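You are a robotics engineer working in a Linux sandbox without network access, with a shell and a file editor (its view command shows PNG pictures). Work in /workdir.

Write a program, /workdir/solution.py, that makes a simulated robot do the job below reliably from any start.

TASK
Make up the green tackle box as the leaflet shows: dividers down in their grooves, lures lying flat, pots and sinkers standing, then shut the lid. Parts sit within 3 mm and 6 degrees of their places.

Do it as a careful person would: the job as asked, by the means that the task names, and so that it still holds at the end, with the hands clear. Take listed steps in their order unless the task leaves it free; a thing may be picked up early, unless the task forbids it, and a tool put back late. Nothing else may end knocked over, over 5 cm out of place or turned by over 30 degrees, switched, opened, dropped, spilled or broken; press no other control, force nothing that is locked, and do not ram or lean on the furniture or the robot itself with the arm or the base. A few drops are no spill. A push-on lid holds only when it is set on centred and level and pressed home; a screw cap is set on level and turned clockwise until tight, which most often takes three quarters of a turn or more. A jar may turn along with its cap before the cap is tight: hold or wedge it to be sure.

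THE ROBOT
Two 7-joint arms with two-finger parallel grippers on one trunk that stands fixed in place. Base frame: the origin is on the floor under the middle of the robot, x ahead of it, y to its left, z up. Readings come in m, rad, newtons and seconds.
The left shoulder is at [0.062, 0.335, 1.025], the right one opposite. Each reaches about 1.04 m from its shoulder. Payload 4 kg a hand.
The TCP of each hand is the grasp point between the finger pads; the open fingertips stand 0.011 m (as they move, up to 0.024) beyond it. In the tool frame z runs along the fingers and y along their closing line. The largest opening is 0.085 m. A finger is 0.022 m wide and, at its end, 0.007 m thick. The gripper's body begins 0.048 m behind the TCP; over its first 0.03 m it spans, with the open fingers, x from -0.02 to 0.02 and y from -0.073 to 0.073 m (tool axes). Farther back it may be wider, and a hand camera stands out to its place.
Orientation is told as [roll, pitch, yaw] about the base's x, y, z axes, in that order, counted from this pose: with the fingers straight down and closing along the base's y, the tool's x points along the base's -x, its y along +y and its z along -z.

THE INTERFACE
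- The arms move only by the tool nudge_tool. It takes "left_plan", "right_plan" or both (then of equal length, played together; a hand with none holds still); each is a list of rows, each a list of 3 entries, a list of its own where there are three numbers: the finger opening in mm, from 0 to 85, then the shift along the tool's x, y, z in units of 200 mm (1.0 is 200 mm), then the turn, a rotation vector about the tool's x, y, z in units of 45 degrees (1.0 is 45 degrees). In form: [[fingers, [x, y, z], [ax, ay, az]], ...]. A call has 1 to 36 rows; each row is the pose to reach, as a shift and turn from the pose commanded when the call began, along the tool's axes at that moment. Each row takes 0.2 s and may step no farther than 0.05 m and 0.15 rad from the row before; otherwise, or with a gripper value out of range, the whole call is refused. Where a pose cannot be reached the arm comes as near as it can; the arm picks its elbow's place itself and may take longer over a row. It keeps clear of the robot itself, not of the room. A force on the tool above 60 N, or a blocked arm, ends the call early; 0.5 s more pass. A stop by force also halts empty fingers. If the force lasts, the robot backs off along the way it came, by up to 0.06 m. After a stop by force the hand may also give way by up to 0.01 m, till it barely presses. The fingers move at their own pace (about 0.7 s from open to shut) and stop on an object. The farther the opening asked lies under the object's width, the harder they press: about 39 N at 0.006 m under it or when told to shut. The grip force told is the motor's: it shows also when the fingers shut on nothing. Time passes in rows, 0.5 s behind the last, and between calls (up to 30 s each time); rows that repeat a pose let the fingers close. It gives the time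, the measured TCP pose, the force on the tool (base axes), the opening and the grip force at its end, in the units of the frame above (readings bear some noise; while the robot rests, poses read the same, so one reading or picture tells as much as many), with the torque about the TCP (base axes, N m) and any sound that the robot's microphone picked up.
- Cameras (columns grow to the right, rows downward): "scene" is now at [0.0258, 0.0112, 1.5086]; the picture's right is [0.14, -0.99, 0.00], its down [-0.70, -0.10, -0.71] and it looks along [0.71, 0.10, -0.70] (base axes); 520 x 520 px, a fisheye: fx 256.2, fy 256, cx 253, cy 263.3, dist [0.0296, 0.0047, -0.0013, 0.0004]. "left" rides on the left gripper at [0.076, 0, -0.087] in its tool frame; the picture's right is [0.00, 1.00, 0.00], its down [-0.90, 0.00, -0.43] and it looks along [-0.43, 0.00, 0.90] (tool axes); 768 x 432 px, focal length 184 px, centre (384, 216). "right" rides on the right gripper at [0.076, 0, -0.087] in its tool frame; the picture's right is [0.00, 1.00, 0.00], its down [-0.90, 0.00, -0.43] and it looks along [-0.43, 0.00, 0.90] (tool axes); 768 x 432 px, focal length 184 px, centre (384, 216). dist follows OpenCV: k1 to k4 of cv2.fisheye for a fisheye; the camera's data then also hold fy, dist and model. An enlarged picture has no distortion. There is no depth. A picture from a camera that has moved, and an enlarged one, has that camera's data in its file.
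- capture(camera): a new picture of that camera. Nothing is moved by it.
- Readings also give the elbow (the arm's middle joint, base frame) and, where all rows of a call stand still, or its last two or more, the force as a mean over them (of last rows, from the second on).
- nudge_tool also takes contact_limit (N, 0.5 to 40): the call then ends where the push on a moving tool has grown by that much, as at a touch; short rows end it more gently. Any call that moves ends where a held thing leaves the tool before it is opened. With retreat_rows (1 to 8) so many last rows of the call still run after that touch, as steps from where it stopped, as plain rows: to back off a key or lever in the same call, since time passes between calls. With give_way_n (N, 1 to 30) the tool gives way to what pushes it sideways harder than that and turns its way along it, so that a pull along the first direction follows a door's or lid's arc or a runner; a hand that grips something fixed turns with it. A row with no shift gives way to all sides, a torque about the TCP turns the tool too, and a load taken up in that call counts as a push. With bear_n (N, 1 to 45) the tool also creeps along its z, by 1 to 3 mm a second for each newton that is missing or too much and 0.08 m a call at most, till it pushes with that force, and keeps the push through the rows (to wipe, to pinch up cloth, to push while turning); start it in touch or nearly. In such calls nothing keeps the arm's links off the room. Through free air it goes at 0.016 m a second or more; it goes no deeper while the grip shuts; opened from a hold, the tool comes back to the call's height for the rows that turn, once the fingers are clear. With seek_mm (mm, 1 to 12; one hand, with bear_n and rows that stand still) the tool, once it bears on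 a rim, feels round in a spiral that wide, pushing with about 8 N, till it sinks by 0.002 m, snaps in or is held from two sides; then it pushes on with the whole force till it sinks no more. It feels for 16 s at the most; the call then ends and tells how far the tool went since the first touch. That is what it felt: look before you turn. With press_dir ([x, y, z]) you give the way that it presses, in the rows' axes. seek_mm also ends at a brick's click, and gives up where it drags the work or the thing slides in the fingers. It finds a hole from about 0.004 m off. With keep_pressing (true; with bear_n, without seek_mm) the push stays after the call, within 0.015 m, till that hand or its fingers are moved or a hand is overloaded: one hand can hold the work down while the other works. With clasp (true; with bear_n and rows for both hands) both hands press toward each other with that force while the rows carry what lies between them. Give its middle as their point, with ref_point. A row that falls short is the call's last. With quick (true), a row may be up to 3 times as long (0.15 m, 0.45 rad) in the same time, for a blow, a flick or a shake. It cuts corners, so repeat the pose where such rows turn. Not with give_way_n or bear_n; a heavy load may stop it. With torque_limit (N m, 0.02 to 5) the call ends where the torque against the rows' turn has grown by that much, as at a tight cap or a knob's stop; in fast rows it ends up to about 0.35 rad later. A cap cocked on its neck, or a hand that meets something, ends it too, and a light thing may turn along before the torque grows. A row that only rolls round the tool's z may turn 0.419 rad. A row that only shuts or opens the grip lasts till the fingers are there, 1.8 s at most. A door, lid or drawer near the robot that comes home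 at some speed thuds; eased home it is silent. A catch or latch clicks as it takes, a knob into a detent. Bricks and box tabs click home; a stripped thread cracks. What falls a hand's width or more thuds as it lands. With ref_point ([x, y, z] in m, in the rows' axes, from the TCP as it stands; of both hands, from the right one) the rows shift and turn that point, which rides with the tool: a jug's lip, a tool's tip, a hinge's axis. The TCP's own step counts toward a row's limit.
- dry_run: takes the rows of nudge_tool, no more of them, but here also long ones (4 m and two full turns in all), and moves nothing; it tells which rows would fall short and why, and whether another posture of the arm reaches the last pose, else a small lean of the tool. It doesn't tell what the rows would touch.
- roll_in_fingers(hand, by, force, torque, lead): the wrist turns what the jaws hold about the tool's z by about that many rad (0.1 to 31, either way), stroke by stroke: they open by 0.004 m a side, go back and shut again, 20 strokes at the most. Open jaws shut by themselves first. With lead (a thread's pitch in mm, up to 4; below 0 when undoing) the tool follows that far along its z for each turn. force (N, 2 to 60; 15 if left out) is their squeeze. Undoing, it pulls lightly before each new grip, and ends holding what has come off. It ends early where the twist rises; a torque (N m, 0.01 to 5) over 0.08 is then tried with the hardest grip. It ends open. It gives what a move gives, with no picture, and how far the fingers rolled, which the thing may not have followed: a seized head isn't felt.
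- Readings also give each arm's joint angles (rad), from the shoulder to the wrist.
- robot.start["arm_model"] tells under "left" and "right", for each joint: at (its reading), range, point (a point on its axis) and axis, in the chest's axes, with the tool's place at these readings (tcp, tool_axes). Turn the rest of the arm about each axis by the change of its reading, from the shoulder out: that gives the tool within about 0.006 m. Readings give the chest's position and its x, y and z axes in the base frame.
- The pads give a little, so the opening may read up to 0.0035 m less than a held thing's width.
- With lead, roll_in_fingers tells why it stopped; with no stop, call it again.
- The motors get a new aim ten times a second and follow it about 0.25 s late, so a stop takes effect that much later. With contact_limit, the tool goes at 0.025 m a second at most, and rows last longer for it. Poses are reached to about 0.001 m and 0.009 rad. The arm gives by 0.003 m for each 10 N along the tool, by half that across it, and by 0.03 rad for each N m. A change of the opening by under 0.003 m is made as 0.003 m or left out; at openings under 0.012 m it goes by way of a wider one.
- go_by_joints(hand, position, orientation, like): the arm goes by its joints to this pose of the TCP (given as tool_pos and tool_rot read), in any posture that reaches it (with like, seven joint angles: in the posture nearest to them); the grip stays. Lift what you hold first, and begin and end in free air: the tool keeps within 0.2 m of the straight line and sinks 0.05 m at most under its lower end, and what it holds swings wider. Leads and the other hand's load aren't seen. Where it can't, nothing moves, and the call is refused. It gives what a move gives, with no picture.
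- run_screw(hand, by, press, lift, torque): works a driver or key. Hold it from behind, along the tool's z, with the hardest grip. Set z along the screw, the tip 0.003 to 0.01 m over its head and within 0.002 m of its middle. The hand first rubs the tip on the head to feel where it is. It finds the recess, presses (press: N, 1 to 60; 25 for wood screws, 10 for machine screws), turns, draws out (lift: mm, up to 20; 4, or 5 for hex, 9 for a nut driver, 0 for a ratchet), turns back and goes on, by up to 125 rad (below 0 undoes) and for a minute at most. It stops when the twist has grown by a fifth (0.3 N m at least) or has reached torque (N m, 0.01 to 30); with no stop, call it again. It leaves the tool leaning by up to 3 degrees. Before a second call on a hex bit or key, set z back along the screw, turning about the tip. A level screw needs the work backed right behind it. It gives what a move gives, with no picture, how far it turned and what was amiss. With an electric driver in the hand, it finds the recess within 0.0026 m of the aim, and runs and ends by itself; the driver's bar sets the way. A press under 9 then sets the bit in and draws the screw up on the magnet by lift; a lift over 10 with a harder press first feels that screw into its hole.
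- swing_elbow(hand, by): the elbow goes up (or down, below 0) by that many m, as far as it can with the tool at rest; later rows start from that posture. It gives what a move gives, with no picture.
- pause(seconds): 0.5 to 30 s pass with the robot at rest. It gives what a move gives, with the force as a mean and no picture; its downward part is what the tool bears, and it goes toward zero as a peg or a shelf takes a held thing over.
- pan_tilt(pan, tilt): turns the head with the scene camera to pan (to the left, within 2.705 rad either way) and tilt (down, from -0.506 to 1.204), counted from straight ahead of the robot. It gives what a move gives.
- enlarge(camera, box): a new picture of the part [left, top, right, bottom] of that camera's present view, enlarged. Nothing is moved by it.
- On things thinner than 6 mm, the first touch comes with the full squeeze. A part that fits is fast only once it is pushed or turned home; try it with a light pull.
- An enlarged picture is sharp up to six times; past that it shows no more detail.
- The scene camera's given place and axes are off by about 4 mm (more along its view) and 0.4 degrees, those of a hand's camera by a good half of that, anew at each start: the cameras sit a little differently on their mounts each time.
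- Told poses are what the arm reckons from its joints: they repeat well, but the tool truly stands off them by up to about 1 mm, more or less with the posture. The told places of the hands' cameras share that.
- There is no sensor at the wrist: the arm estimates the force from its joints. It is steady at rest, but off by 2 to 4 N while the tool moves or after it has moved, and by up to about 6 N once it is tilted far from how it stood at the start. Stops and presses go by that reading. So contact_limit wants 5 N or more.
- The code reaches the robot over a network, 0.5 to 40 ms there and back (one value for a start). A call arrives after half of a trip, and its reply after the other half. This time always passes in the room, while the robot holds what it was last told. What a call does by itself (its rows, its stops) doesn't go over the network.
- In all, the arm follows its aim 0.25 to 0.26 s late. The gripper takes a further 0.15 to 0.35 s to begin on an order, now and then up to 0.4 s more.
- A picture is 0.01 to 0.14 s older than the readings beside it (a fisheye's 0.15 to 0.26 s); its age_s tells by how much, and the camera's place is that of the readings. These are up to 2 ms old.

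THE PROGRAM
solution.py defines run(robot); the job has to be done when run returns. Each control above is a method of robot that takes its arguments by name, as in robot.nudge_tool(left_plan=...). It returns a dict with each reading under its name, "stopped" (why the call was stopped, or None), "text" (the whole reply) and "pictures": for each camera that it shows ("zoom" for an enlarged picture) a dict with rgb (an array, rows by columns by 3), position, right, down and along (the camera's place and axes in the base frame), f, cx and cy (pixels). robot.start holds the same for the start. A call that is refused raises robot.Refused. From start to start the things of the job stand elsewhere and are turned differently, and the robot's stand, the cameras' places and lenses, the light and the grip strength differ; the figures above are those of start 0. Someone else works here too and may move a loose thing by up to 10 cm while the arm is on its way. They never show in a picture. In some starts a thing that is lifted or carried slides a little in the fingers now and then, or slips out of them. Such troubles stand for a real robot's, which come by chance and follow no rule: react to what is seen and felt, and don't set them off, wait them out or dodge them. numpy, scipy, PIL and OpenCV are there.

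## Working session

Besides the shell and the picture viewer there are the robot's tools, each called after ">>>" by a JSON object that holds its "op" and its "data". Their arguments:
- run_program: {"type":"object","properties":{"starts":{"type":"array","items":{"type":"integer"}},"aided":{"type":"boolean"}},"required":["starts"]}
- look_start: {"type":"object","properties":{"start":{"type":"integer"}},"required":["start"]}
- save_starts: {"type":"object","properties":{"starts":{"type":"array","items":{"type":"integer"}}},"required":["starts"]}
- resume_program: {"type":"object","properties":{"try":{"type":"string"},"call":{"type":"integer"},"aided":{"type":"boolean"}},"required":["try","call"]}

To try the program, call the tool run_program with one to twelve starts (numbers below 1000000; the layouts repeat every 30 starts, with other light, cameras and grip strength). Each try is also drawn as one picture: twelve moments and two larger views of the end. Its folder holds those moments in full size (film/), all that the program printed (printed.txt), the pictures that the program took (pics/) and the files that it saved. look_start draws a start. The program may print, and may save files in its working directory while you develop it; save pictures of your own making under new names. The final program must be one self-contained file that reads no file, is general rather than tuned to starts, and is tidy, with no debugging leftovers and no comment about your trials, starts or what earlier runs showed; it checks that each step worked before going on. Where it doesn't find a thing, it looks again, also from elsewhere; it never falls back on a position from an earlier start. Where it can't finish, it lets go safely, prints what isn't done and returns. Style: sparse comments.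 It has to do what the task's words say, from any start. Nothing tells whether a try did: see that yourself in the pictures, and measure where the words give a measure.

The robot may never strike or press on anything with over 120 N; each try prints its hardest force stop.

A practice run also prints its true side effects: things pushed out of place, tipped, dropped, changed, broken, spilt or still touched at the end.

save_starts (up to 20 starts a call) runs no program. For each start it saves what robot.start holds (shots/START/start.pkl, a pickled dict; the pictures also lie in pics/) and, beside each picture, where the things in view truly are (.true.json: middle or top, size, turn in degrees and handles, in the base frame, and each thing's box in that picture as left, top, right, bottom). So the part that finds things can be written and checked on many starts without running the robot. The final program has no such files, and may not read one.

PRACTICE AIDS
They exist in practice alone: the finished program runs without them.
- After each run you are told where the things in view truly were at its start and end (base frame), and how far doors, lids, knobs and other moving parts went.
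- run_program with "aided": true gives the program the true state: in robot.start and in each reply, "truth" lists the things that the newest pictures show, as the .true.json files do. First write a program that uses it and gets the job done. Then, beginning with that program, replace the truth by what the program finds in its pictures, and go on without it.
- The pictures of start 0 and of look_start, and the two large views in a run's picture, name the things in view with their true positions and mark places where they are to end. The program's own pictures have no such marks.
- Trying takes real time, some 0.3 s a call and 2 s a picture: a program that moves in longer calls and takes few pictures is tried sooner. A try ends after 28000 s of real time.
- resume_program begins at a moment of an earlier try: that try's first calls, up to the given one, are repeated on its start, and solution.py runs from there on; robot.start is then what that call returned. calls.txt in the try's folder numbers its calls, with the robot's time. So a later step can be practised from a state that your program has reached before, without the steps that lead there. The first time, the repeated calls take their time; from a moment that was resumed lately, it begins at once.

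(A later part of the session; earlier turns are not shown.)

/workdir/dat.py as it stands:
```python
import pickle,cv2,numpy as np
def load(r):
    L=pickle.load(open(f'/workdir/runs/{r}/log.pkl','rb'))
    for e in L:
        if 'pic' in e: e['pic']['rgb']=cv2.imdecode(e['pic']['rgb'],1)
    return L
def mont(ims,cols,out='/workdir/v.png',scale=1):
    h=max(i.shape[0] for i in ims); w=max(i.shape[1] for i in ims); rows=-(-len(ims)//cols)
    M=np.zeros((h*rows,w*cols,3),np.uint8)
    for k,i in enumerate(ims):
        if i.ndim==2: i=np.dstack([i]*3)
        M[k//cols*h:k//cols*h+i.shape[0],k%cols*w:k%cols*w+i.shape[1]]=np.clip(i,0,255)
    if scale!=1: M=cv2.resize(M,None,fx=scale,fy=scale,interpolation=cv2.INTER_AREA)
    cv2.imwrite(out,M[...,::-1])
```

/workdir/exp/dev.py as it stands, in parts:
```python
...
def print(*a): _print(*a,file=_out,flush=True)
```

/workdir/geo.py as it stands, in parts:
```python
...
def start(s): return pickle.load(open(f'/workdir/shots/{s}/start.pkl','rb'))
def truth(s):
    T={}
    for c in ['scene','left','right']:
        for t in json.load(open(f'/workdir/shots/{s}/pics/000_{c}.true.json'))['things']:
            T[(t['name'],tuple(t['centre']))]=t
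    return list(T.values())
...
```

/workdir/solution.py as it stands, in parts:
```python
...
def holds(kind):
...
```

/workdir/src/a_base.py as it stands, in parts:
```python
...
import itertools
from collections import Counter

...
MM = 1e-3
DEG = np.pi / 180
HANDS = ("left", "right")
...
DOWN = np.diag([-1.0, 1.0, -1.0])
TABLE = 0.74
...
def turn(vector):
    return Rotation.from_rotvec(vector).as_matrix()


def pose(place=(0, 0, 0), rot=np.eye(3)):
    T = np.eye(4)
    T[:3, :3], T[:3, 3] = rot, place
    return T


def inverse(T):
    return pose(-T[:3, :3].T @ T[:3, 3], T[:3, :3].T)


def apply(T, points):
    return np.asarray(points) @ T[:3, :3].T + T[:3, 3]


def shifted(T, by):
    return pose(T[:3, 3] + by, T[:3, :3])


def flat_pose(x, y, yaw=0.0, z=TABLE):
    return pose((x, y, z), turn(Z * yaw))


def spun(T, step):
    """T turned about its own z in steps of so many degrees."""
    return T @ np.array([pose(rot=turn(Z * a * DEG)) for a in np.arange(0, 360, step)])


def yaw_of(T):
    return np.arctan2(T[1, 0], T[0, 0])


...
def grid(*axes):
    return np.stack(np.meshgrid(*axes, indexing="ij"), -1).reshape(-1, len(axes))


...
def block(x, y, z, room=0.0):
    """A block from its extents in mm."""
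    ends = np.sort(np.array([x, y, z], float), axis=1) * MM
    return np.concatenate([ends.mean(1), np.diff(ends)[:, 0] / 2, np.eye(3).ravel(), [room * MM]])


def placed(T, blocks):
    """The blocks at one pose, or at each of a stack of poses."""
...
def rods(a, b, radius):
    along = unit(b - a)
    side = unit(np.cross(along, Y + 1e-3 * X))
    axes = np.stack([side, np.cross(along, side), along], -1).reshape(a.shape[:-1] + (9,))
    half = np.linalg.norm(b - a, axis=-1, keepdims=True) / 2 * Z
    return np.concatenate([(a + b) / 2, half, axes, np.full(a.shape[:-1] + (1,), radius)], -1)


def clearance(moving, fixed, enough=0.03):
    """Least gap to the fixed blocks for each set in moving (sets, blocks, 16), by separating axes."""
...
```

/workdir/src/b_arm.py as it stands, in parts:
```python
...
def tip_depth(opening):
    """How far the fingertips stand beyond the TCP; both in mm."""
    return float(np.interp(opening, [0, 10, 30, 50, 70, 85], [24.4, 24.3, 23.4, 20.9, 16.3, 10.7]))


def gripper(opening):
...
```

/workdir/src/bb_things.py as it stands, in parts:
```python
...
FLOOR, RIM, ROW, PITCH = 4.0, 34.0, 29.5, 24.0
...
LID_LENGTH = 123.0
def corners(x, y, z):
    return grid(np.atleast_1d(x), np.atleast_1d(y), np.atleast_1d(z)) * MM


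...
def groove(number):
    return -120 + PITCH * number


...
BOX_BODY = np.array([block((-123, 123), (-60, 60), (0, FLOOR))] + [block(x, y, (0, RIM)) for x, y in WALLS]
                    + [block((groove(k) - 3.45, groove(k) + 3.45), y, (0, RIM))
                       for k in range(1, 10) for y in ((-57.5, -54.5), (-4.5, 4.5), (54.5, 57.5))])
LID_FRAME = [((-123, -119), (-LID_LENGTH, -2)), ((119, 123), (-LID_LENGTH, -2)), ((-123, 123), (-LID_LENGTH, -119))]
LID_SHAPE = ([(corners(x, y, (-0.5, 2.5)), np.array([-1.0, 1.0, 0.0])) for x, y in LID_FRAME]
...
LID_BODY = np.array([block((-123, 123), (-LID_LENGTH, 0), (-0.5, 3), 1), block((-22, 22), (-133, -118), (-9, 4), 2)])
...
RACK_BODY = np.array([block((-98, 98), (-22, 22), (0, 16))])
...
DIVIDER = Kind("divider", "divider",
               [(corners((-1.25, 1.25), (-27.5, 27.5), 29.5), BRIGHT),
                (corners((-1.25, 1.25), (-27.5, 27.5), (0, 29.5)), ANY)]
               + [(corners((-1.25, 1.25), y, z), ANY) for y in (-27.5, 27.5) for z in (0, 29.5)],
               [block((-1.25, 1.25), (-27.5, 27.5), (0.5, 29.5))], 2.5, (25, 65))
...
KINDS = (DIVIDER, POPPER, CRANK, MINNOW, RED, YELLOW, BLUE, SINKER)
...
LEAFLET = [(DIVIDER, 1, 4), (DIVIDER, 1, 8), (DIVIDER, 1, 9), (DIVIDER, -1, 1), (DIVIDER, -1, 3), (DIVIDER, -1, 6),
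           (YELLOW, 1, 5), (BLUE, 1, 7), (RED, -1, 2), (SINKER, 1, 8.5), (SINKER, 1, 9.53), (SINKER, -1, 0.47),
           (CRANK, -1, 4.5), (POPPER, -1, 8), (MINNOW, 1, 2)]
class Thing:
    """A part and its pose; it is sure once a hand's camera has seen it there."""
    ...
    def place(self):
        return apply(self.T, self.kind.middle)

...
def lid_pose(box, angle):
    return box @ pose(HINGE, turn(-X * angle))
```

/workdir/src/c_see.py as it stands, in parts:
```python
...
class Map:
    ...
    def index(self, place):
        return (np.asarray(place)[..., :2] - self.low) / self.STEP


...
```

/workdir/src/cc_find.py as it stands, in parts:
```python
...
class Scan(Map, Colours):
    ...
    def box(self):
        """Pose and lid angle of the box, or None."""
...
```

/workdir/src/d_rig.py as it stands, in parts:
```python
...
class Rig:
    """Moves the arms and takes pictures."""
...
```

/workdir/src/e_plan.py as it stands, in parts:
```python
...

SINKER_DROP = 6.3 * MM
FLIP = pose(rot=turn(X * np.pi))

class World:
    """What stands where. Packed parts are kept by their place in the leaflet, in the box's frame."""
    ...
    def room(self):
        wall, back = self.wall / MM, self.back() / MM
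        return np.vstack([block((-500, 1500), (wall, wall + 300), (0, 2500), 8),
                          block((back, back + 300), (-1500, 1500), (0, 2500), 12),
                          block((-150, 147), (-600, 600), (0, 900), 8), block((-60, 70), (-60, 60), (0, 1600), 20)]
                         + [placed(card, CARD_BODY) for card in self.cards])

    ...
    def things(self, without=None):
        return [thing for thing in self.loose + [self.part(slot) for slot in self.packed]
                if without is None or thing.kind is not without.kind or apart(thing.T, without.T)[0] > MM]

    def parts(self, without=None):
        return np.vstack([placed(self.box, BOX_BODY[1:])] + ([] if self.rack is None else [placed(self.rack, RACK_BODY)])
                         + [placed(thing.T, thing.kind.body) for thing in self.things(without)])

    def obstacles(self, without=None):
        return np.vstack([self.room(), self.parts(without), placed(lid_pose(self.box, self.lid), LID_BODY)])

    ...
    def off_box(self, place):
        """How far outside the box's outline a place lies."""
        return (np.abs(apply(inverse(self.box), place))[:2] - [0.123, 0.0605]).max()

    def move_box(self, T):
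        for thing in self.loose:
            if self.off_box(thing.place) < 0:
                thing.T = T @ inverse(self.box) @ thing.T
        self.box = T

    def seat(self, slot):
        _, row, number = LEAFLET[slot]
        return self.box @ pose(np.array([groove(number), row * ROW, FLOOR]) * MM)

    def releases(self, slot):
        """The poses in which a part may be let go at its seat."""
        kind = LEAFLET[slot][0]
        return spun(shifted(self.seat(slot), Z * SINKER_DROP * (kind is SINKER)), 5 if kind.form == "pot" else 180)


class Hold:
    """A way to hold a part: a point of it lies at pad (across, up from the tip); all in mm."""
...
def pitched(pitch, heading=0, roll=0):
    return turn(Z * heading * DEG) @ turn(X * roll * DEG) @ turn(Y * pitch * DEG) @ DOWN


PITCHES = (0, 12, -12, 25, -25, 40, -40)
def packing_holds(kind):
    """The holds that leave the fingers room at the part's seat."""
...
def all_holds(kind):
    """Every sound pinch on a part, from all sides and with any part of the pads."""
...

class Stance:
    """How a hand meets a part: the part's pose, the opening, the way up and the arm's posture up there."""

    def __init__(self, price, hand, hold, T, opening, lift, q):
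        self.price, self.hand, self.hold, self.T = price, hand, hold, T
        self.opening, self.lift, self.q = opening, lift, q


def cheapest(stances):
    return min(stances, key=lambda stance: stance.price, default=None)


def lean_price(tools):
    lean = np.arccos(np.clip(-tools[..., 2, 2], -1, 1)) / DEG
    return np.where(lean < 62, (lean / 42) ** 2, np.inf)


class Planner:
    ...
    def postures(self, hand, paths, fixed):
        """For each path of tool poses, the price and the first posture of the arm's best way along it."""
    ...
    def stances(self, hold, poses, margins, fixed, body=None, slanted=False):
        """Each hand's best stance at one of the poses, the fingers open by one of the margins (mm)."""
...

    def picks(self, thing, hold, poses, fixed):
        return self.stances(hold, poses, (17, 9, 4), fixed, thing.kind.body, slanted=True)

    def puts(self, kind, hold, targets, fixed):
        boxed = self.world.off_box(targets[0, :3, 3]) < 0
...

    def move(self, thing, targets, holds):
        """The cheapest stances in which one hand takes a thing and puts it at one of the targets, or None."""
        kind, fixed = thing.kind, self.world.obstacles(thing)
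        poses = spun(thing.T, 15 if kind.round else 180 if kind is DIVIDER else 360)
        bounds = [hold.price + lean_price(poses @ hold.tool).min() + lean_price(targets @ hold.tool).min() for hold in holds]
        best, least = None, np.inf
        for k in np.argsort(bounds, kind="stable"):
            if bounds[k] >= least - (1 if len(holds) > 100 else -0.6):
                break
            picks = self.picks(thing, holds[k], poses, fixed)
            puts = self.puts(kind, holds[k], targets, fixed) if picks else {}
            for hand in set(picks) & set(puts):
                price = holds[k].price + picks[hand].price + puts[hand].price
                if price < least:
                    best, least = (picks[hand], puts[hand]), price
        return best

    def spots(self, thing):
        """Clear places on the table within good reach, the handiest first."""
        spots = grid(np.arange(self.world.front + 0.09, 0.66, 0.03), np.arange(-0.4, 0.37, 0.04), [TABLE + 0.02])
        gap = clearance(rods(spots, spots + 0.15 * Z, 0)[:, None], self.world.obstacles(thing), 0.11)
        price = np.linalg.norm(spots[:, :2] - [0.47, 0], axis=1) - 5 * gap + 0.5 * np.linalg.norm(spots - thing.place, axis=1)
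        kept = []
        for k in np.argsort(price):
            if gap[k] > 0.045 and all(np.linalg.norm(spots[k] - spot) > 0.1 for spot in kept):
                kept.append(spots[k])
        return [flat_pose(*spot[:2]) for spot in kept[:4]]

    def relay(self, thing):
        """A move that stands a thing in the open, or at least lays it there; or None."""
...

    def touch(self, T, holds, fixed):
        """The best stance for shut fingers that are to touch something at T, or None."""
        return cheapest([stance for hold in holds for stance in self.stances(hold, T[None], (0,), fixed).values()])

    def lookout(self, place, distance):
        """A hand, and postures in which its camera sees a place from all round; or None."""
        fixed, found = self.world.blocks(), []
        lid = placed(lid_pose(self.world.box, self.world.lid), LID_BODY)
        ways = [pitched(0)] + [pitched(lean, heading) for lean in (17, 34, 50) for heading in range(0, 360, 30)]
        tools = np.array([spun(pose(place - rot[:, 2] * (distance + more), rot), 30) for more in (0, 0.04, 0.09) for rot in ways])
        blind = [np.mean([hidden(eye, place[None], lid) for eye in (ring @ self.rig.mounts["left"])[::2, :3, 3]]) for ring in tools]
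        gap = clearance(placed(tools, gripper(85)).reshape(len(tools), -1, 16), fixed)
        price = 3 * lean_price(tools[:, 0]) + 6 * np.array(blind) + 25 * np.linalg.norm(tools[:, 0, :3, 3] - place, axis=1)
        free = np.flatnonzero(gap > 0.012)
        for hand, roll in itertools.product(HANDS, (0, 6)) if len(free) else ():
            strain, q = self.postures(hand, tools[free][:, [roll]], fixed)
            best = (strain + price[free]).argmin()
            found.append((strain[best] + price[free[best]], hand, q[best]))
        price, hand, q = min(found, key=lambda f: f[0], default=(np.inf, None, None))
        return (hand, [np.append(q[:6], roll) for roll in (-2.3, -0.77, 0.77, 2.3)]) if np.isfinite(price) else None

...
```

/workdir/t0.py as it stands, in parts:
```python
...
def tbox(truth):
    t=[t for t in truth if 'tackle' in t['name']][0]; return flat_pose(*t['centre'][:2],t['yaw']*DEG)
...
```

View /workdir/start0/pics/000_scene.png

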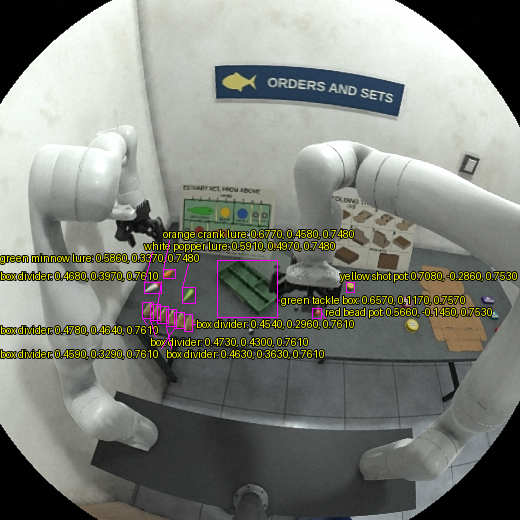

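```bash
cd /workdir && cat > t3.py <<'EOF'
from t0 import *
class FakeRobot:
    def __init__(s,st): s.start=st
ENV=pickle.load(open('env.pkl','rb')) if os.path.exists('env.pkl') else {}
def world(s):
    tr=geo.truth(s); w=World(); w.box=tbox(tr); w.lid=125*DEG
    xs=[t['centre'][0] for t in tr]
    w.front,w.wall,w.cards=ENV.get(s,(min(xs)-0.07,max(0.5,max(t['centre'][1] for t in tr)+0.07),[]))
    for t in tr:
        if 'tackle' in t['name']: continue
        k=[k for k in KINDS if k.name in t['name']][0]
        w.loose.append(Thing(k,flat_pose(*t['centre'][:2],t['yaw']*DEG,TABLE+0.006*(k is DIVIDER))))
    D=[t.T for t in w.loose if t.kind is DIVIDER]
    w.rack=flat_pose(*np.mean([T[:2,3] for T in D],0),yaw_of(D[0]))
    return w
if __name__=='__main__':
  for s in map(int,sys.argv[1:]) if sys.argv[1:] else range(30):
    rig=Rig(FakeRobot(geo.start(s))); w=world(s); P=Planner(rig,w); out=[]; t=time.time()
    for slot,(kind,_,_) in enumerate(LEAFLET):
        tg=w.releases(slot); best=None
        for th in [x for x in w.loose if x.kind is kind]:
            m=P.move(th,tg,packing_holds(kind))
            if m:
                pr=m[0].price+m[1].price+m[0].hold.price
                if best is None or pr<best[0]: best=(pr,m,th)
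            if best and best[0]<5: break
        if best: pr,m,th=best; out.append(f"{m[0].hand[0].upper()}{pr:.0f}")
        else:
            th=[x for x in w.loose if x.kind is kind][0]; t1=time.time(); m=P.relay(th)
            if m:
                th.T=m[1].T; m2=P.move(th,tg,packing_holds(kind))
                out.append(f'({kind.name.split()[-1][:3]} {m[0].hand[0].upper()}{m[0].price:.0f}>'+(f'{m2[0].hand[0].upper()}{m2[1].price:.0f}' if m2 else 'NOPUT')+f' {time.time()-t1:.0f}s)')
            else: out.append(f'--NOPICK {kind.name} {time.time()-t1:.0f}s--')
        w.loose.remove(th); w.packed[slot]=inverse(w.box)@w.seat(slot)
    print(s,np.round(w.box[:2,3],2),round(yaw_of(w.box)/DEG),' '.join(out),f'{time.time()-t:.0f}s',flush=True)
EOF
(OMP_NUM_THREADS=1 timeout 550 python t3.py $(seq 0 14) > /tmp/a.txt 2>&1 &) ; OMP_NUM_THREADS=1 timeout 550 python t3.py $(seq 15 29) > /tmp/b.txt 2>&1; sleep 5; cat /tmp/a.txt /tmp/b.txt
```

```text
0 [0.66 0.12] -129 L1 L1 L1 L1 L0 L0 R7 R4 L2 L4 L4 L4 L1 L1 L1 8s
1 [0.59 0.09] -86 L1 L1 L1 L1 L0 L0 R9 R2 --NOPICK red bead pot 13s-- R4 L4 R4 (cra L0>L1 1s) L1 L1 18s
2 [0.66 0.04] 32 L0 L1 L1 L1 R1 L2 R3 R7 R2 L4 L4 R4 L1 (pop L1>NOPUT 1s) L1 8s
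3 [ 0.48 -0.06] -129 L1 L1 L1 L1 L0 L0 L11 R3 R2 L4 L4 R4 L2 L1 L1 5s
4 [0.38 0.01] -71 L1 L1 L1 L1 L1 L0 R2 L3 R1 R4 L4 L4 (cra L4>R2 3s) (pop L1>L1 1s) L2 9s
5 [0.51 0.01] -7 L2 L0 L1 L1 L0 L0 R2 R2 R2 R4 L4 L4 L2 L1 L1 6s
6 [ 0.44 -0.05] -173 L1 L1 L1 L1 L1 L1 R9 L2 R7 R4 R7 (sin R4>L3 1s) R2 L1 R1 6s
7 [ 0.62 -0.06] -106 L1 L1 L2 L1 L0 L0 R7 R2 R2 L4 R4 L4 L1 L2 L1 6s
8 [0.48 0.08] 5 L3 L0 L1 L1 L0 L0 R2 R2 R3 R4 L4 L4 L1 L1 (min L1>R1 1s) 7s
9 [0.57 0.03] -90 L1 L1 L1 L1 L0 L0 L2 R2 R1 R4 R4 R4 L1 L1 L2 6s
10 [0.43 0.09] -49 L1 L1 L1 L1 L1 L1 L2 R2 R1 R4 L4 R4 (cra L0>R2 1s) L1 L2 6s
11 [0.61 0.07] 128 L0 L0 L1 L1 L0 L0 L8 R2 L2 R4 R4 L4 L1 L1 L2 6s
12 [0.54 0.03] 179 L0 L0 L1 L1 L0 L0 L2 R2 R4 R4 R5 R4 L1 L1 L1 5s
13 [0.52 0.04] -24 L0 L0 L1 L1 L1 L2 R2 R2 R1 R4 R4 R4 L1 L1 L1 6s
15 [ 0.36 -0.03] -178 L1 L1 L1 L1 L0 L0 R7 R2 R1 R4 R4 L4 R1 L1 L2 6s
16 [ 0.57 -0.  ] 146 L1 L1 L1 R2 R0 R0 L3 L7 R7 L4 L4 R4 L5 L1 L1 5s
17 [0.55 0.07] -170 L1 L0 L1 L1 L0 L0 R2 R2 R4 R4 L5 R6 L1 L1 L1 6s
18 [ 0.52 -0.05] -94 L1 L1 L1 L1 L0 L0 R2 R2 R2 R4 L4 R4 L3 (pop L0>L1 1s) L1 7s
19 [ 0.64 -0.03] 77 L0 L0 L1 L1 L1 R2 R7 R7 R1 R4 R4 L4 L3 (pop R2>R4 3s) R3 10s
20 [ 0.54 -0.04] 155 L0 L0 L1 L1 L0 R0 L2 R7 R1 R5 R4 R4 L1 L1 L1 6s
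21 [0.52 0.06] 177 L0 L0 L1 L1 L0 L0 R2 R2 R7 R4 R4 R4 L1 L3 R1 6s
22 [0.57 0.07] 76 L0 L0 L1 L1 L0 L1 R2 R2 R1 L4 R4 L4 L2 L1 L2 6s
23 [0.46 0.02] -76 L1 L1 L1 L1 L1 L1 R2 R2 R2 L4 L4 L4 (cra L1>L1 1s) (pop L1>L1 1s) R2 8s
24 [0.46 0.06] -14 L0 L0 L1 R8 (div L1>R-0 1s) --NOPICK divider 6s-- R2 R2 R1 L4 R4 R4 L1 (pop L1>L1 1s) L1 13s
25 [0.36 0.11] -16 L1 L1 L1 L3 (div L1>R-0 1s) (div L2>R-0 1s) R2 R2 R2 R4 R4 R4 L1 R2 L2 7s
26 [ 0.65 -0.09] 167 L3 L0 L1 R2 R4 R0 R2 R9 R4 L4 R4 R4 (cra L-0>R1 1s) L1 R2 8s
27 [0.54 0.08] 90 L3 L0 L1 L1 L0 L0 R2 (pot R3>L2 3s) R1 R4 R4 R4 L1 L1 L1 8s
28 [ 0.57 -0.03] 115 L0 L0 L1 L2 L0 L0 R2 L2 R2 R4 L5 R4 L1 (pop R2>R2 1s) L2 6s
29 [0.64 0.04] 96 L2 L0 L1 L1 L1 L0 L7 R2 R2 R4 R4 L4 L2 L1 L3 5s
```

```bash
cd /workdir && tail -n 2 /tmp/a.txt; cat > t16.py <<'EOF'
from t3 import *
for s in map(int,sys.argv[1:]):
    w=world(s); print(s,'box',w.box[:2,3].round(3),round(yaw_of(w.box)/DEG),'front',round(w.front,3),'wall',round(w.wall,3),len(w.cards))
    for t in w.loose: print('   ',t.kind.name,t.place.round(3),(apply(inverse(w.box),t.place)/MM).round(),round(yaw_of(inverse(w.box)@t.T)/DEG))
EOF
python t16.py 1 2 14 24 25
```

```text
12 [0.54 0.03] 179 L0 L0 L1 L1 L0 L0 L2 R2 R4 R4 R5 R4 L1 L1 L1 5s
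13 [0.52 0.04] -24 L0 L0 L1 L1 L1 L2 R2 R2 R1 R4 R4 R4 L1 L1 L1 6s
1 box [0.587 0.087] -86 front 0.331 wall 0.552 0
    divider [0.401 0.455 0.761] [-380. -160.   21.] 13
    divider [0.411 0.422 0.761] [-346. -152.   21.] 13
    divider [0.421 0.39  0.761] [-314. -144.   21.] 13
    divider [0.431 0.358 0.761] [-281. -137.   21.] 13
    divider [0.442 0.325 0.761] [-248. -128.   21.] 13
    divider [0.452 0.293 0.761] [-215. -120.   21.] 13
    green minnow [0.439 0.173 0.748] [ -96. -142.    8.] -130
    white popper [0.624 0.279 0.748] [-189.   50.    8.] 175
    orange crank [0.605 0.482 0.748] [-393.   46.    8.] -153
    yellow shot pot [ 0.764 -0.03   0.753] [129. 168.  13.] -158
    blue swivel pot [ 0.626 -0.321  0.753] [410.  10.  13.] -119
    red bead pot [0.698 0.079 0.753] [ 16. 110.  13.] 84
    sinker [0.445 0.09  0.751] [ -13. -141.   11.] 2
    sinker [ 0.627 -0.26   0.751] [349.  16.  11.] 55
    sinker [ 0.626 -0.074  0.751] [163.  28.  11.] -41
2 box [0.656 0.035] 32 front 0.402 wall 0.502 2
    divider [0.463 0.284 0.761] [-32. 313.  21.] -120
    divider [0.464 0.25  0.761] [-49. 284.  21.] -120
    divider [0.465 0.216 0.761] [-66. 255.  21.] -120
    divider [0.466 0.182 0.761] [-83. 225.  21.] -120
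    divider [0.468 0.148 0.761] [-100.  195.   21.] -120
    divider [0.469 0.114 0.761] [-117.  166.   21.] -120
    green minnow [0.581 0.288 0.748] [ 70. 254.   8.] -103
    white popper [0.668 0.398 0.748] [203. 301.   8.] -110
    orange crank [0.514 0.379 0.748] [ 62. 367.   8.] -21
    yellow shot pot [ 0.729 -0.177  0.753] [ -50. -218.   13.] -133
    blue swivel pot [ 0.599 -0.144  0.753] [-143. -122.   13.] -153
    red bead pot [ 0.738 -0.372  0.753] [-146. -389.   13.] 3
    sinker [ 0.537 -0.193  0.751] [-222. -130.   11.] -103
    sinker [ 0.492 -0.187  0.751] [-257. -101.   11.] -134
    sinker [ 0.765 -0.326  0.751] [ -99. -364.   11.] 58
14 box [0.54  0.082] -88 front 0.274 wall 0.519 0
    divider [0.409 0.446 0.761] [-368. -118.   21.] -12
    divider [0.403 0.412 0.761] [-335. -125.   21.] -12
    divider [0.397 0.379 0.761] [-302. -133.   21.] -12
    divider [0.392 0.345 0.761] [-268. -139.   21.] -12
    divider [0.386 0.312 0.761] [-235. -146.   21.] -12
    divider [0.38  0.278 0.761] [-201. -153.   21.] -12
    green minnow [0.547 0.412 0.748] [-330.   19.    8.] -6
    white popper [0.582 0.277 0.748] [-193.   49.    8.] 48
    orange crank [0.644 0.449 0.748] [-363.  117.    8.] -158
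    yellow shot pot [0.681 0.084 0.753] [  3. 141.  13.] 1
    blue swivel pot [ 0.358 -0.085  0.753] [ 161. -188.   13.] 135
    red bead pot [ 0.429 -0.109  0.753] [ 187. -118.   13.] 153
    sinker [ 0.344 -0.221  0.751] [ 296. -206.   11.] -50
    sinker [0.431 0.112 0.751] [ -34. -108.   11.] -133
    sinker [ 0.639 -0.117  0.751] [202.  92.  11.] -51
24 box [0.465 0.064] -14 front 0.327 wall 0.505 0
    divider [0.404 0.361 0.761] [-131.  273.   21.] -78
    divider [0.402 0.327 0.761] [-125.  240.   21.] -78
    divider [0.401 0.293 0.761] [-117.  207.   21.] -78
    divider [0.399 0.259 0.761] [-111.  173.   21.] -78
    divider [0.398 0.225 0.761] [-104.  140.   21.] -78
    divider [0.397 0.191 0.761] [-97. 107.  21.] -78
    green minnow [0.625 0.379 0.748] [ 79. 344.   8.] -168
    white popper [0.453 0.435 0.748] [-101.  357.    8.] 51
    orange crank [0.634 0.306 0.748] [105. 276.   8.] 110
    yellow shot pot [ 0.401 -0.4    0.753] [  50. -466.   13.] -159
    blue swivel pot [ 0.456 -0.06   0.753] [  21. -122.   13.] -100
    red bead pot [ 0.56  -0.122  0.753] [ 137. -157.   13.] -113
    sinker [ 0.403 -0.289  0.751] [  25. -358.   11.] -23
    sinker [ 0.611 -0.212  0.751] [ 208. -232.   11.] -143
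    sinker [ 0.691 -0.198  0.751] [ 283. -200.   11.] -113
25 box [0.363 0.109] -16 front 0.21 wall 0.541 2
    divider [0.343 0.431 0.761] [-108.  304.   21.] -89
    divider [0.334 0.399 0.761] [-108.  271.   21.] -89
    divider [0.325 0.366 0.761] [-107.  237.   21.] -89
    divider [0.316 0.333 0.761] [-107.  202.   21.] -89
    divider [0.307 0.3   0.761] [-106.  168.   21.] -89
    divider [0.299 0.267 0.761] [-105.  134.   21.] -89
    green minnow [0.475 0.294 0.748] [ 57. 209.   8.] -95
    white popper [0.554 0.139 0.748] [175.  81.   8.] -85
    orange crank [0.55  0.296 0.748] [128. 231.   8.] 64
    yellow shot pot [ 0.439 -0.054  0.753] [ 118. -136.   13.] -123
    blue swivel pot [ 0.533 -0.001  0.753] [194. -59.  13.] -124
    red bead pot [ 0.323 -0.264  0.753] [  64. -370.   13.] -116
    sinker [ 0.313 -0.025  0.751] [ -11. -143.   11.] -102
    sinker [ 0.428 -0.272  0.751] [ 167. -348.   11.] 16
    sinker [ 0.444 -0.108  0.751] [ 138. -186.   11.] -75
```

```bash
cd /workdir && pkill -f t3.py; tail -n 1 /tmp/a.txt; grep -h -E "grip|open|down" runs/019_start13/log.txt | head -48; cat geo.py | head -30
```

```text
14 [0.54 0.08] -88 L2 L1 L1 L1 L0 L0 --NOPICK yellow shot pot 27s-- L2 L1 L4 L4 R4 (cra L0>R1 1s) L2 L1 32s
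   grip 2.4 31.6
   down [ 0.3 -0.1 -0.3] None [0.1, 0.6, 1.6] 2.4
   open 9.9
   grip 2.4 32.2
   down [-0.4 -0.4  0.1] None [0.2, 0.1, 1.2] 2.4
   open 9.9
   grip 2.4 32.3
   down [-0.5  0.2 -0.8] None [0.7, 0.6, 1.2] 2.4
   open 9.9
   grip 2.4 32.2
   down [0.5 0.3 0.1] stopped in row 5 (left hand): the force on the tool changed by as much as was asked; the commanded pose now lies on the row's line, as far along as the tool got [0.6, -2.0, 3.8] 2.4
   open 9.9
   grip 2.4 32.0
   down [-0.1  0.   0.1] None [-0.1, -0.2, 2.6] 2.4
   open 9.9
   grip 2.4 32.6
   down [ 0.5  0.6 -0. ] None [0.3, 0.2, 3.1] 2.4
   open 9.9
   grip 27.6 17.3
   down [-0.2  0.7 -0.1] None [1.4, 0.7, 0.2] 27.599999999999998
   open 29.499999999999996
   grip 28.0 18.3
   down [ 0.3 -0.   0.1] None [-0.5, 0.4, 0.6] 28.0
   open 29.499999999999996
   grip 27.6 18.5
   down [-0.3 -0.3  0.1] None [-0.5, 0.8, -0.4] 27.599999999999998
   open 29.499999999999996
   grip 14.0 22.1
   down [-0.2  0.5 -0.9] None [3.5, -3.4, -0.8] 14.0
   open 17.6
   grip 14.0 22.4
   down [ 0.2  0.5 -0.2] None [1.4, -3.4, -0.2] 14.0
   open 18.1
   grip 14.0 24.7
   down [-0.7  0.2 -0.3] None [0.5, 3.3, -0.3] 14.0
   open 18.1
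   grip 23.7 17.1
   down [-0.4 -0.4 -0.2] None [0.6, 0.8, 0.5] 23.7
   open 25.6
   grip 21.6 17.0
   down [-0.1  0.4 -0.1] None [0.8, 0.7, 1.5] 21.6
   open 24.400000000000002
import numpy as np, cv2, pickle, json
def project(p,P):
    d=np.asarray(P,float)-p['position']
    x,y,z=d@p['right'],d@p['down'],d@p['along']
    if p.get('model')=='fisheye':
        r=np.hypot(x,y)+1e-12; t=np.arctan2(r,z); k=p['dist']
        s=t*(1+k[0]*t**2+k[1]*t**4+k[2]*t**6+k[3]*t**8)/r
        return np.stack([p['cx']+p['f']*x*s,p['cy']+p['fy']*y*s],-1)
    z=np.maximum(z,1e-6)
    return np.stack([p['cx']+p['f']*x/z,p['cy']+p['f']*y/z],-1)
def ray(p,uv):
    uv=np.asarray(uv,float)
    x=(uv[...,0]-p['cx'])/p['f']; y=(uv[...,1]-p['cy'])/p.get('fy',p['f'])
    if p.get('model')=='fisheye':
        rd=np.hypot(x,y)+1e-12; t=rd.copy(); k=p['dist']
        for _ in range(8): t=rd/(1+k[0]*t**2+k[1]*t**4+k[2]*t**6+k[3]*t**8)
        x,y,z=x/rd*np.sin(t),y/rd*np.sin(t),np.cos(t)
    else: z=np.ones_like(x)
    d=x[...,None]*p['right']+y[...,None]*p['down']+z[...,None]*p['along']
    return d/np.linalg.norm(d,axis=-1,keepdims=True)
def onz(p,uv,z):
    d=ray(p,uv); return p['position']+d*((z-p['position'][2])/d[...,2])[...,None]
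def topview(p,z,x0,x1,y0,y1,res):
    X,Y=np.meshgrid(np.arange(x1,x0,-res),np.arange(y1,y0,-res),indexing='ij')
    uv=project(p,np.stack([X,Y,np.full_like(X,z)],-1)).astype(np.float32)
    return cv2.remap(p['rgb'],uv[...,0],uv[...,1],cv2.INTER_LINEAR)
def start(s): return pickle.load(open(f'/workdir/shots/{s}/start.pkl','rb'))
def truth(s):
    T={}
    for c in ['scene','left','right']:
```

```bash
cd /workdir && python - <<'EOF'
p='src/e_plan.py'; s=open(p).read()
old=s[s.index('    def move(self, thing, targets, holds):'):s.index('    def spots(self, thing):')]
new='''    def move(self, thing, choices, holds):
        """The cheapest stances in which one hand takes a thing and puts it down, or None.

        Each choice is a stack of poses to put it in; a later one counts only if the earlier ones fail.
        """
        kind, fixed, picks = thing.kind, self.world.obstacles(thing), {}
        poses = spun(thing.T, 15 if kind.round else 180 if kind is DIVIDER else 360)
        first = np.array([hold.price + lean_price(poses @ hold.tool).min() for hold in holds])
        for targets in choices:
            bounds = first + [lean_price(targets @ hold.tool).min() for hold in holds]
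            best, least = None, np.inf
            for k in np.argsort(bounds, kind="stable"):
                if bounds[k] >= least - (1.5 if len(holds) > 100 else 0):
                    break
                if k not in picks:
                    picks[k] = self.stances(holds[k], poses, (17, 9, 4), fixed, kind.body, slanted=True)
                puts = self.puts(kind, holds[k], targets, fixed) if picks[k] else {}
                for hand in (hand for hand in puts if hand in picks[k]):
                    price = holds[k].price + picks[k][hand].price + puts[hand].price
                    if price < least:
                        best, least = Move(price, thing, picks[k][hand], puts[hand]), price
            if best:
                return best

    def pack(self, thing, slot):
        return self.move(thing, [self.world.releases(slot)], packing_holds(thing.kind)) if thing.upright else None

    def relay(self, thing):
        """A move that stands a thing in the open, or at least lays it there; or None."""
        return self.move(thing, self.rests(thing), all_holds(thing.kind))

    def reaches(self, slot):
        kind, fixed = LEAFLET[slot][0], self.world.obstacles()
        return any(self.puts(kind, hold, self.world.releases(slot), fixed) for hold in packing_holds(kind))

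'''
s=s.replace(old,new)
old=s[s.index('    def spots(self, thing):'):s.index('    def touch(self, T, holds, fixed):')]
new='''    def rests(self, thing):
        """Stacks of poses at clear places of the table, the handiest first: standing, then lying."""
        spots = grid(np.arange(self.world.front + 0.09, 0.66, 0.03), np.arange(-0.4, 0.37, 0.04), [TABLE + 0.02])
        gap = clearance(rods(spots, spots + 0.15 * Z, 0)[:, None], self.world.obstacles(thing), 0.11)
        price = np.linalg.norm(spots[:, :2] - [0.47, 0], axis=1) - 5 * gap + 0.5 * np.linalg.norm(spots - thing.place, axis=1)
        kind, kept = thing.kind, []
        for k in np.argsort(price):
            if gap[k] > 0.045 and all(np.linalg.norm(spots[k] - spot) > 0.1 for spot in kept):
                kept.append(spots[k])
        ways = [pose()] + [pose(kind.middle) @ FLIP @ pose(-kind.middle)] * (not kind.round)
        return [np.vstack([spun(flat_pose(*spot[:2]), 30) @ rest @ way for way in ways])
                for rest in (pose(), kind.fallen) if rest is not None for spot in kept[:4]]

'''
s=s.replace(old,new)
s=s.replace('''    def picks(self, thing, hold, poses, fixed):
        return self.stances(hold, poses, (17, 9, 4), fixed, thing.kind.body, slanted=True)

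''','')
old=s[s.index('    def touch(self, T, holds, fixed):'):s.index('    def lookout(self')]
new='''    def touch(self, T, holds, margin, without=None):
        """The best stance at something that isn't to be lifted, or None."""
        fixed = self.world.obstacles(without)
        return cheapest([stance for hold in holds for stance in self.stances(hold, T[None], (margin,), fixed).values()])

    def box_places(self, toward):
        """Free places to draw the box to: the near ones first, and of those the most in the given direction."""
        world = self.world
        others = np.vstack([world.room(), world.rack_body()] + [
            placed(thing.T, thing.kind.body) for thing in world.loose if world.off_box(thing.place) > 0])
        body = np.vstack([BOX_OUTSIDE, placed(lid_pose(pose(), world.lid), LID_BODY)])
        now = clearance(placed(world.box[None], body), others)[0]
        for distance in (0.044, 0.075):
            for way in sorted(spun(pose(), 30)[:, :3, 0], key=lambda way: -way @ toward):
                path = np.array([shifted(world.box, way * distance * share) for share in (0.3, 0.65, 1)])
                on_table = apply(path[-1], corners((-123, 123), (-61, 61), 0))[:, 0].min() > world.front
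                if way @ toward > 0 and on_table and clearance(placed(path, body), others).min() > min(now, 4 * MM):
                    yield path[-1]

    def lid_way(self):
        """The hand, its first posture and the style of the best way to shut the lid; or None."""
        world, found = self.world, []
        styles = list(itertools.product((-60, 60), (0, 180), (0, 20, -20), (25, 0)))
        paths = np.array([lid_path(world.box, world.lid, *style)[[0, 0, 8, 14, 21]] for style in styles])
        paths[:, 0, 2, 3] += 0.05
        price = np.array([(pitch / 20) ** 2 + (lean == 0) for _, _, pitch, lean in styles])
        price[clearance(placed(paths, gripper(LID_OPENING)).reshape(len(paths), -1, 16), world.room()) < 0] = np.inf
        for hand in HANDS:
            strain, q = self.postures(hand, paths, world.room())
            found += zip(strain + price, [hand] * len(q), q, styles)
        least, *way = min(found, key=lambda f: f[0])
        return way if np.isfinite(least) else None

'''
s=s.replace(old,new)
s=s.replace('''def cheapest(stances):
    return min(stances, key=lambda stance: stance.price, default=None)
''','''def cheapest(options):
    return min(filter(None, options), key=lambda option: option.price, default=None)
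''')
old=s[s.index('class Stance:'):s.index('def cheapest(')]
new='''def fingertips(point, headings):
    """Shut fingers, set down on a point."""
    return [Hold(point, pitched(pitch, heading), 0, (-11 * np.sign(pitch), 0)) for pitch in PITCHES for heading in headings]


def wall_holds():
    return [Hold((groove(number), -57.5, RIM), pitched(pitch, heading), 7, (0, 7))
            for number in (1.5, 3.5, 4.5, 6.5, 8.5) for pitch in (0, 25, -25) for heading in (0, 180)]


def lid_path(box, opened, along, flip, pitch, lean):
    """Tool poses that straddle the lid's edge: the far finger tips it over, the near one lets it down."""
    path = []
    for angle in [*np.linspace(opened / DEG + 4, 84, 9), *np.linspace(68, 15 - 0.36 * lean, 13)]:
        leaning = turn(X * np.interp(angle, [20, 70], [lean, 0]) * DEG)
        rot = leaning @ turn(Y * pitch * DEG) @ turn(Z * flip * DEG) @ DOWN
        edge = apply(lid_pose(pose(), angle * DEG), np.array([along, 1 - LID_LENGTH, 1]) * MM)
        aside = leaning @ Y * (-10.5 if angle > 75 else 10.5)
        path.append(pose(edge + (aside - rot[:, 2] * (tip_depth(LID_OPENING) - np.interp(angle, [10, 60], [7, 12]))) * MM, rot))
    return box @ np.array(path)


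# How a hand meets a part at pose T: with that opening, from the posture q, which lies at lift above it.
Stance = namedtuple("Stance", "price hand hold T opening lift q")
Move = namedtuple("Move", "price thing pick put")


'''
s=s.replace(old,new)
s=s.replace('''        return np.vstack([placed(self.box, BOX_BODY[1:])] + ([] if self.rack is None else [placed(self.rack, RACK_BODY)])
                         + [placed(thing.T, thing.kind.body) for thing in self.things(without)])
''','''        return np.vstack([placed(self.box, BOX_BODY[1:]), self.rack_body()]
                         + [placed(thing.T, thing.kind.body) for thing in self.things(without)])
''')
s=s.replace('''    def parts(self, without=None):''','''    def rack_body(self):
        return RACK_BODY[:0] if self.rack is None else placed(self.rack, RACK_BODY)

    def parts(self, without=None):''')
s=s.replace("SINKER_DROP = 6.3 * MM\n","SINKER_DROP, LID_OPENING = 6.3 * MM, 24\n")
open(p,'w').write(s)
p='src/a_base.py'; s=open(p).read(); s=s.replace('import Counter','import Counter, namedtuple'); open(p,'w').write(s)
p='src/bb_things.py'; s=open(p).read(); s=s.replace('LID_FRAME = [','BOX_OUTSIDE = block((-123, 123), (-61, 64), (0, RIM))\nLID_FRAME = [',1); open(p,'w').write(s)
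EOF
cat > t17.py <<'EOF'
from t3 import *
for s,name,slot in ((1,'red',8),(14,'yellow',6),(24,'divider',5),(2,None,13)):
    rig=Rig(FakeRobot(geo.start(s))); w=world(s); P=Planner(rig,w); t=time.time()
    if s==24: w.loose=[x for x in w.loose if x.kind is not DIVIDER or x.place[1]<0.2]
    st=P.touch(w.box,wall_holds(),9); print(s,'wall',st and (st.hand,round(st.price,1)),'lid',P.lid_way()[::2],round(time.time()-t,1))
    box=w.box
    th=name and [x for x in w.loose if name in x.kind.name][0]
    for T in list(P.box_places(-box[:3,1] if name else -X)):
        w.move_box(T); t=time.time(); r=(P.pack(th,slot) or P.relay(th)) if name else P.reaches(slot); w.move_box(box)
        print('  ',((T-box)[:2,3]/MM).round(),r and (r is True or (r.pick.hand,round(r.price,1))),round(time.time()-t,1))
EOF
OMP_NUM_THREADS=1 python t17.py
```

```text
1 wall ('right', np.float64(0.4)) lid ['left', (-60, 180, 0, 25)] 0.5
   [-38. -22.] None 7.8
   [-38.  22.] None 7.0
14 wall ('right', np.float64(0.4)) lid ['left', (-60, 180, 0, 25)] 0.6
   [-22. -38.] ('left', np.float64(5.4)) 6.0
   [-22.  38.] ('right', np.float64(7.5)) 9.0
   [  0. -44.] None 5.0
   [  0. -75.] ('left', np.float64(10.3)) 7.3
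24 wall ('left', np.float64(0.4)) lid ['left', (60, 180, 0, 25)] 0.6
   [  0. -44.] ('right', np.float64(8.6)) 0.1
   [ 22. -38.] ('right', np.float64(3.8)) 0.2
   [ 38. -22.] ('right', np.float64(3.3)) 0.2
   [ 65. -38.] ('left', np.float64(1.1)) 0.1
2 wall ('right', np.float64(0.4)) lid ['right', (-60, 180, 0, 25)] 0.6
   [-44.   0.] True 0.0
   [-38.  22.] True 0.0
   [-38. -22.] True 0.0
   [-22. -38.] False 0.1
   [-22.  38.] True 0.0
   [  0. -44.] False 0.1
   [-75.   0.] True 0.0
   [-65.  37.] True 0.0
   [-65. -38.] True 0.0
   [-37. -65.] True 0.0
   [-37.  65.] True 0.0
```

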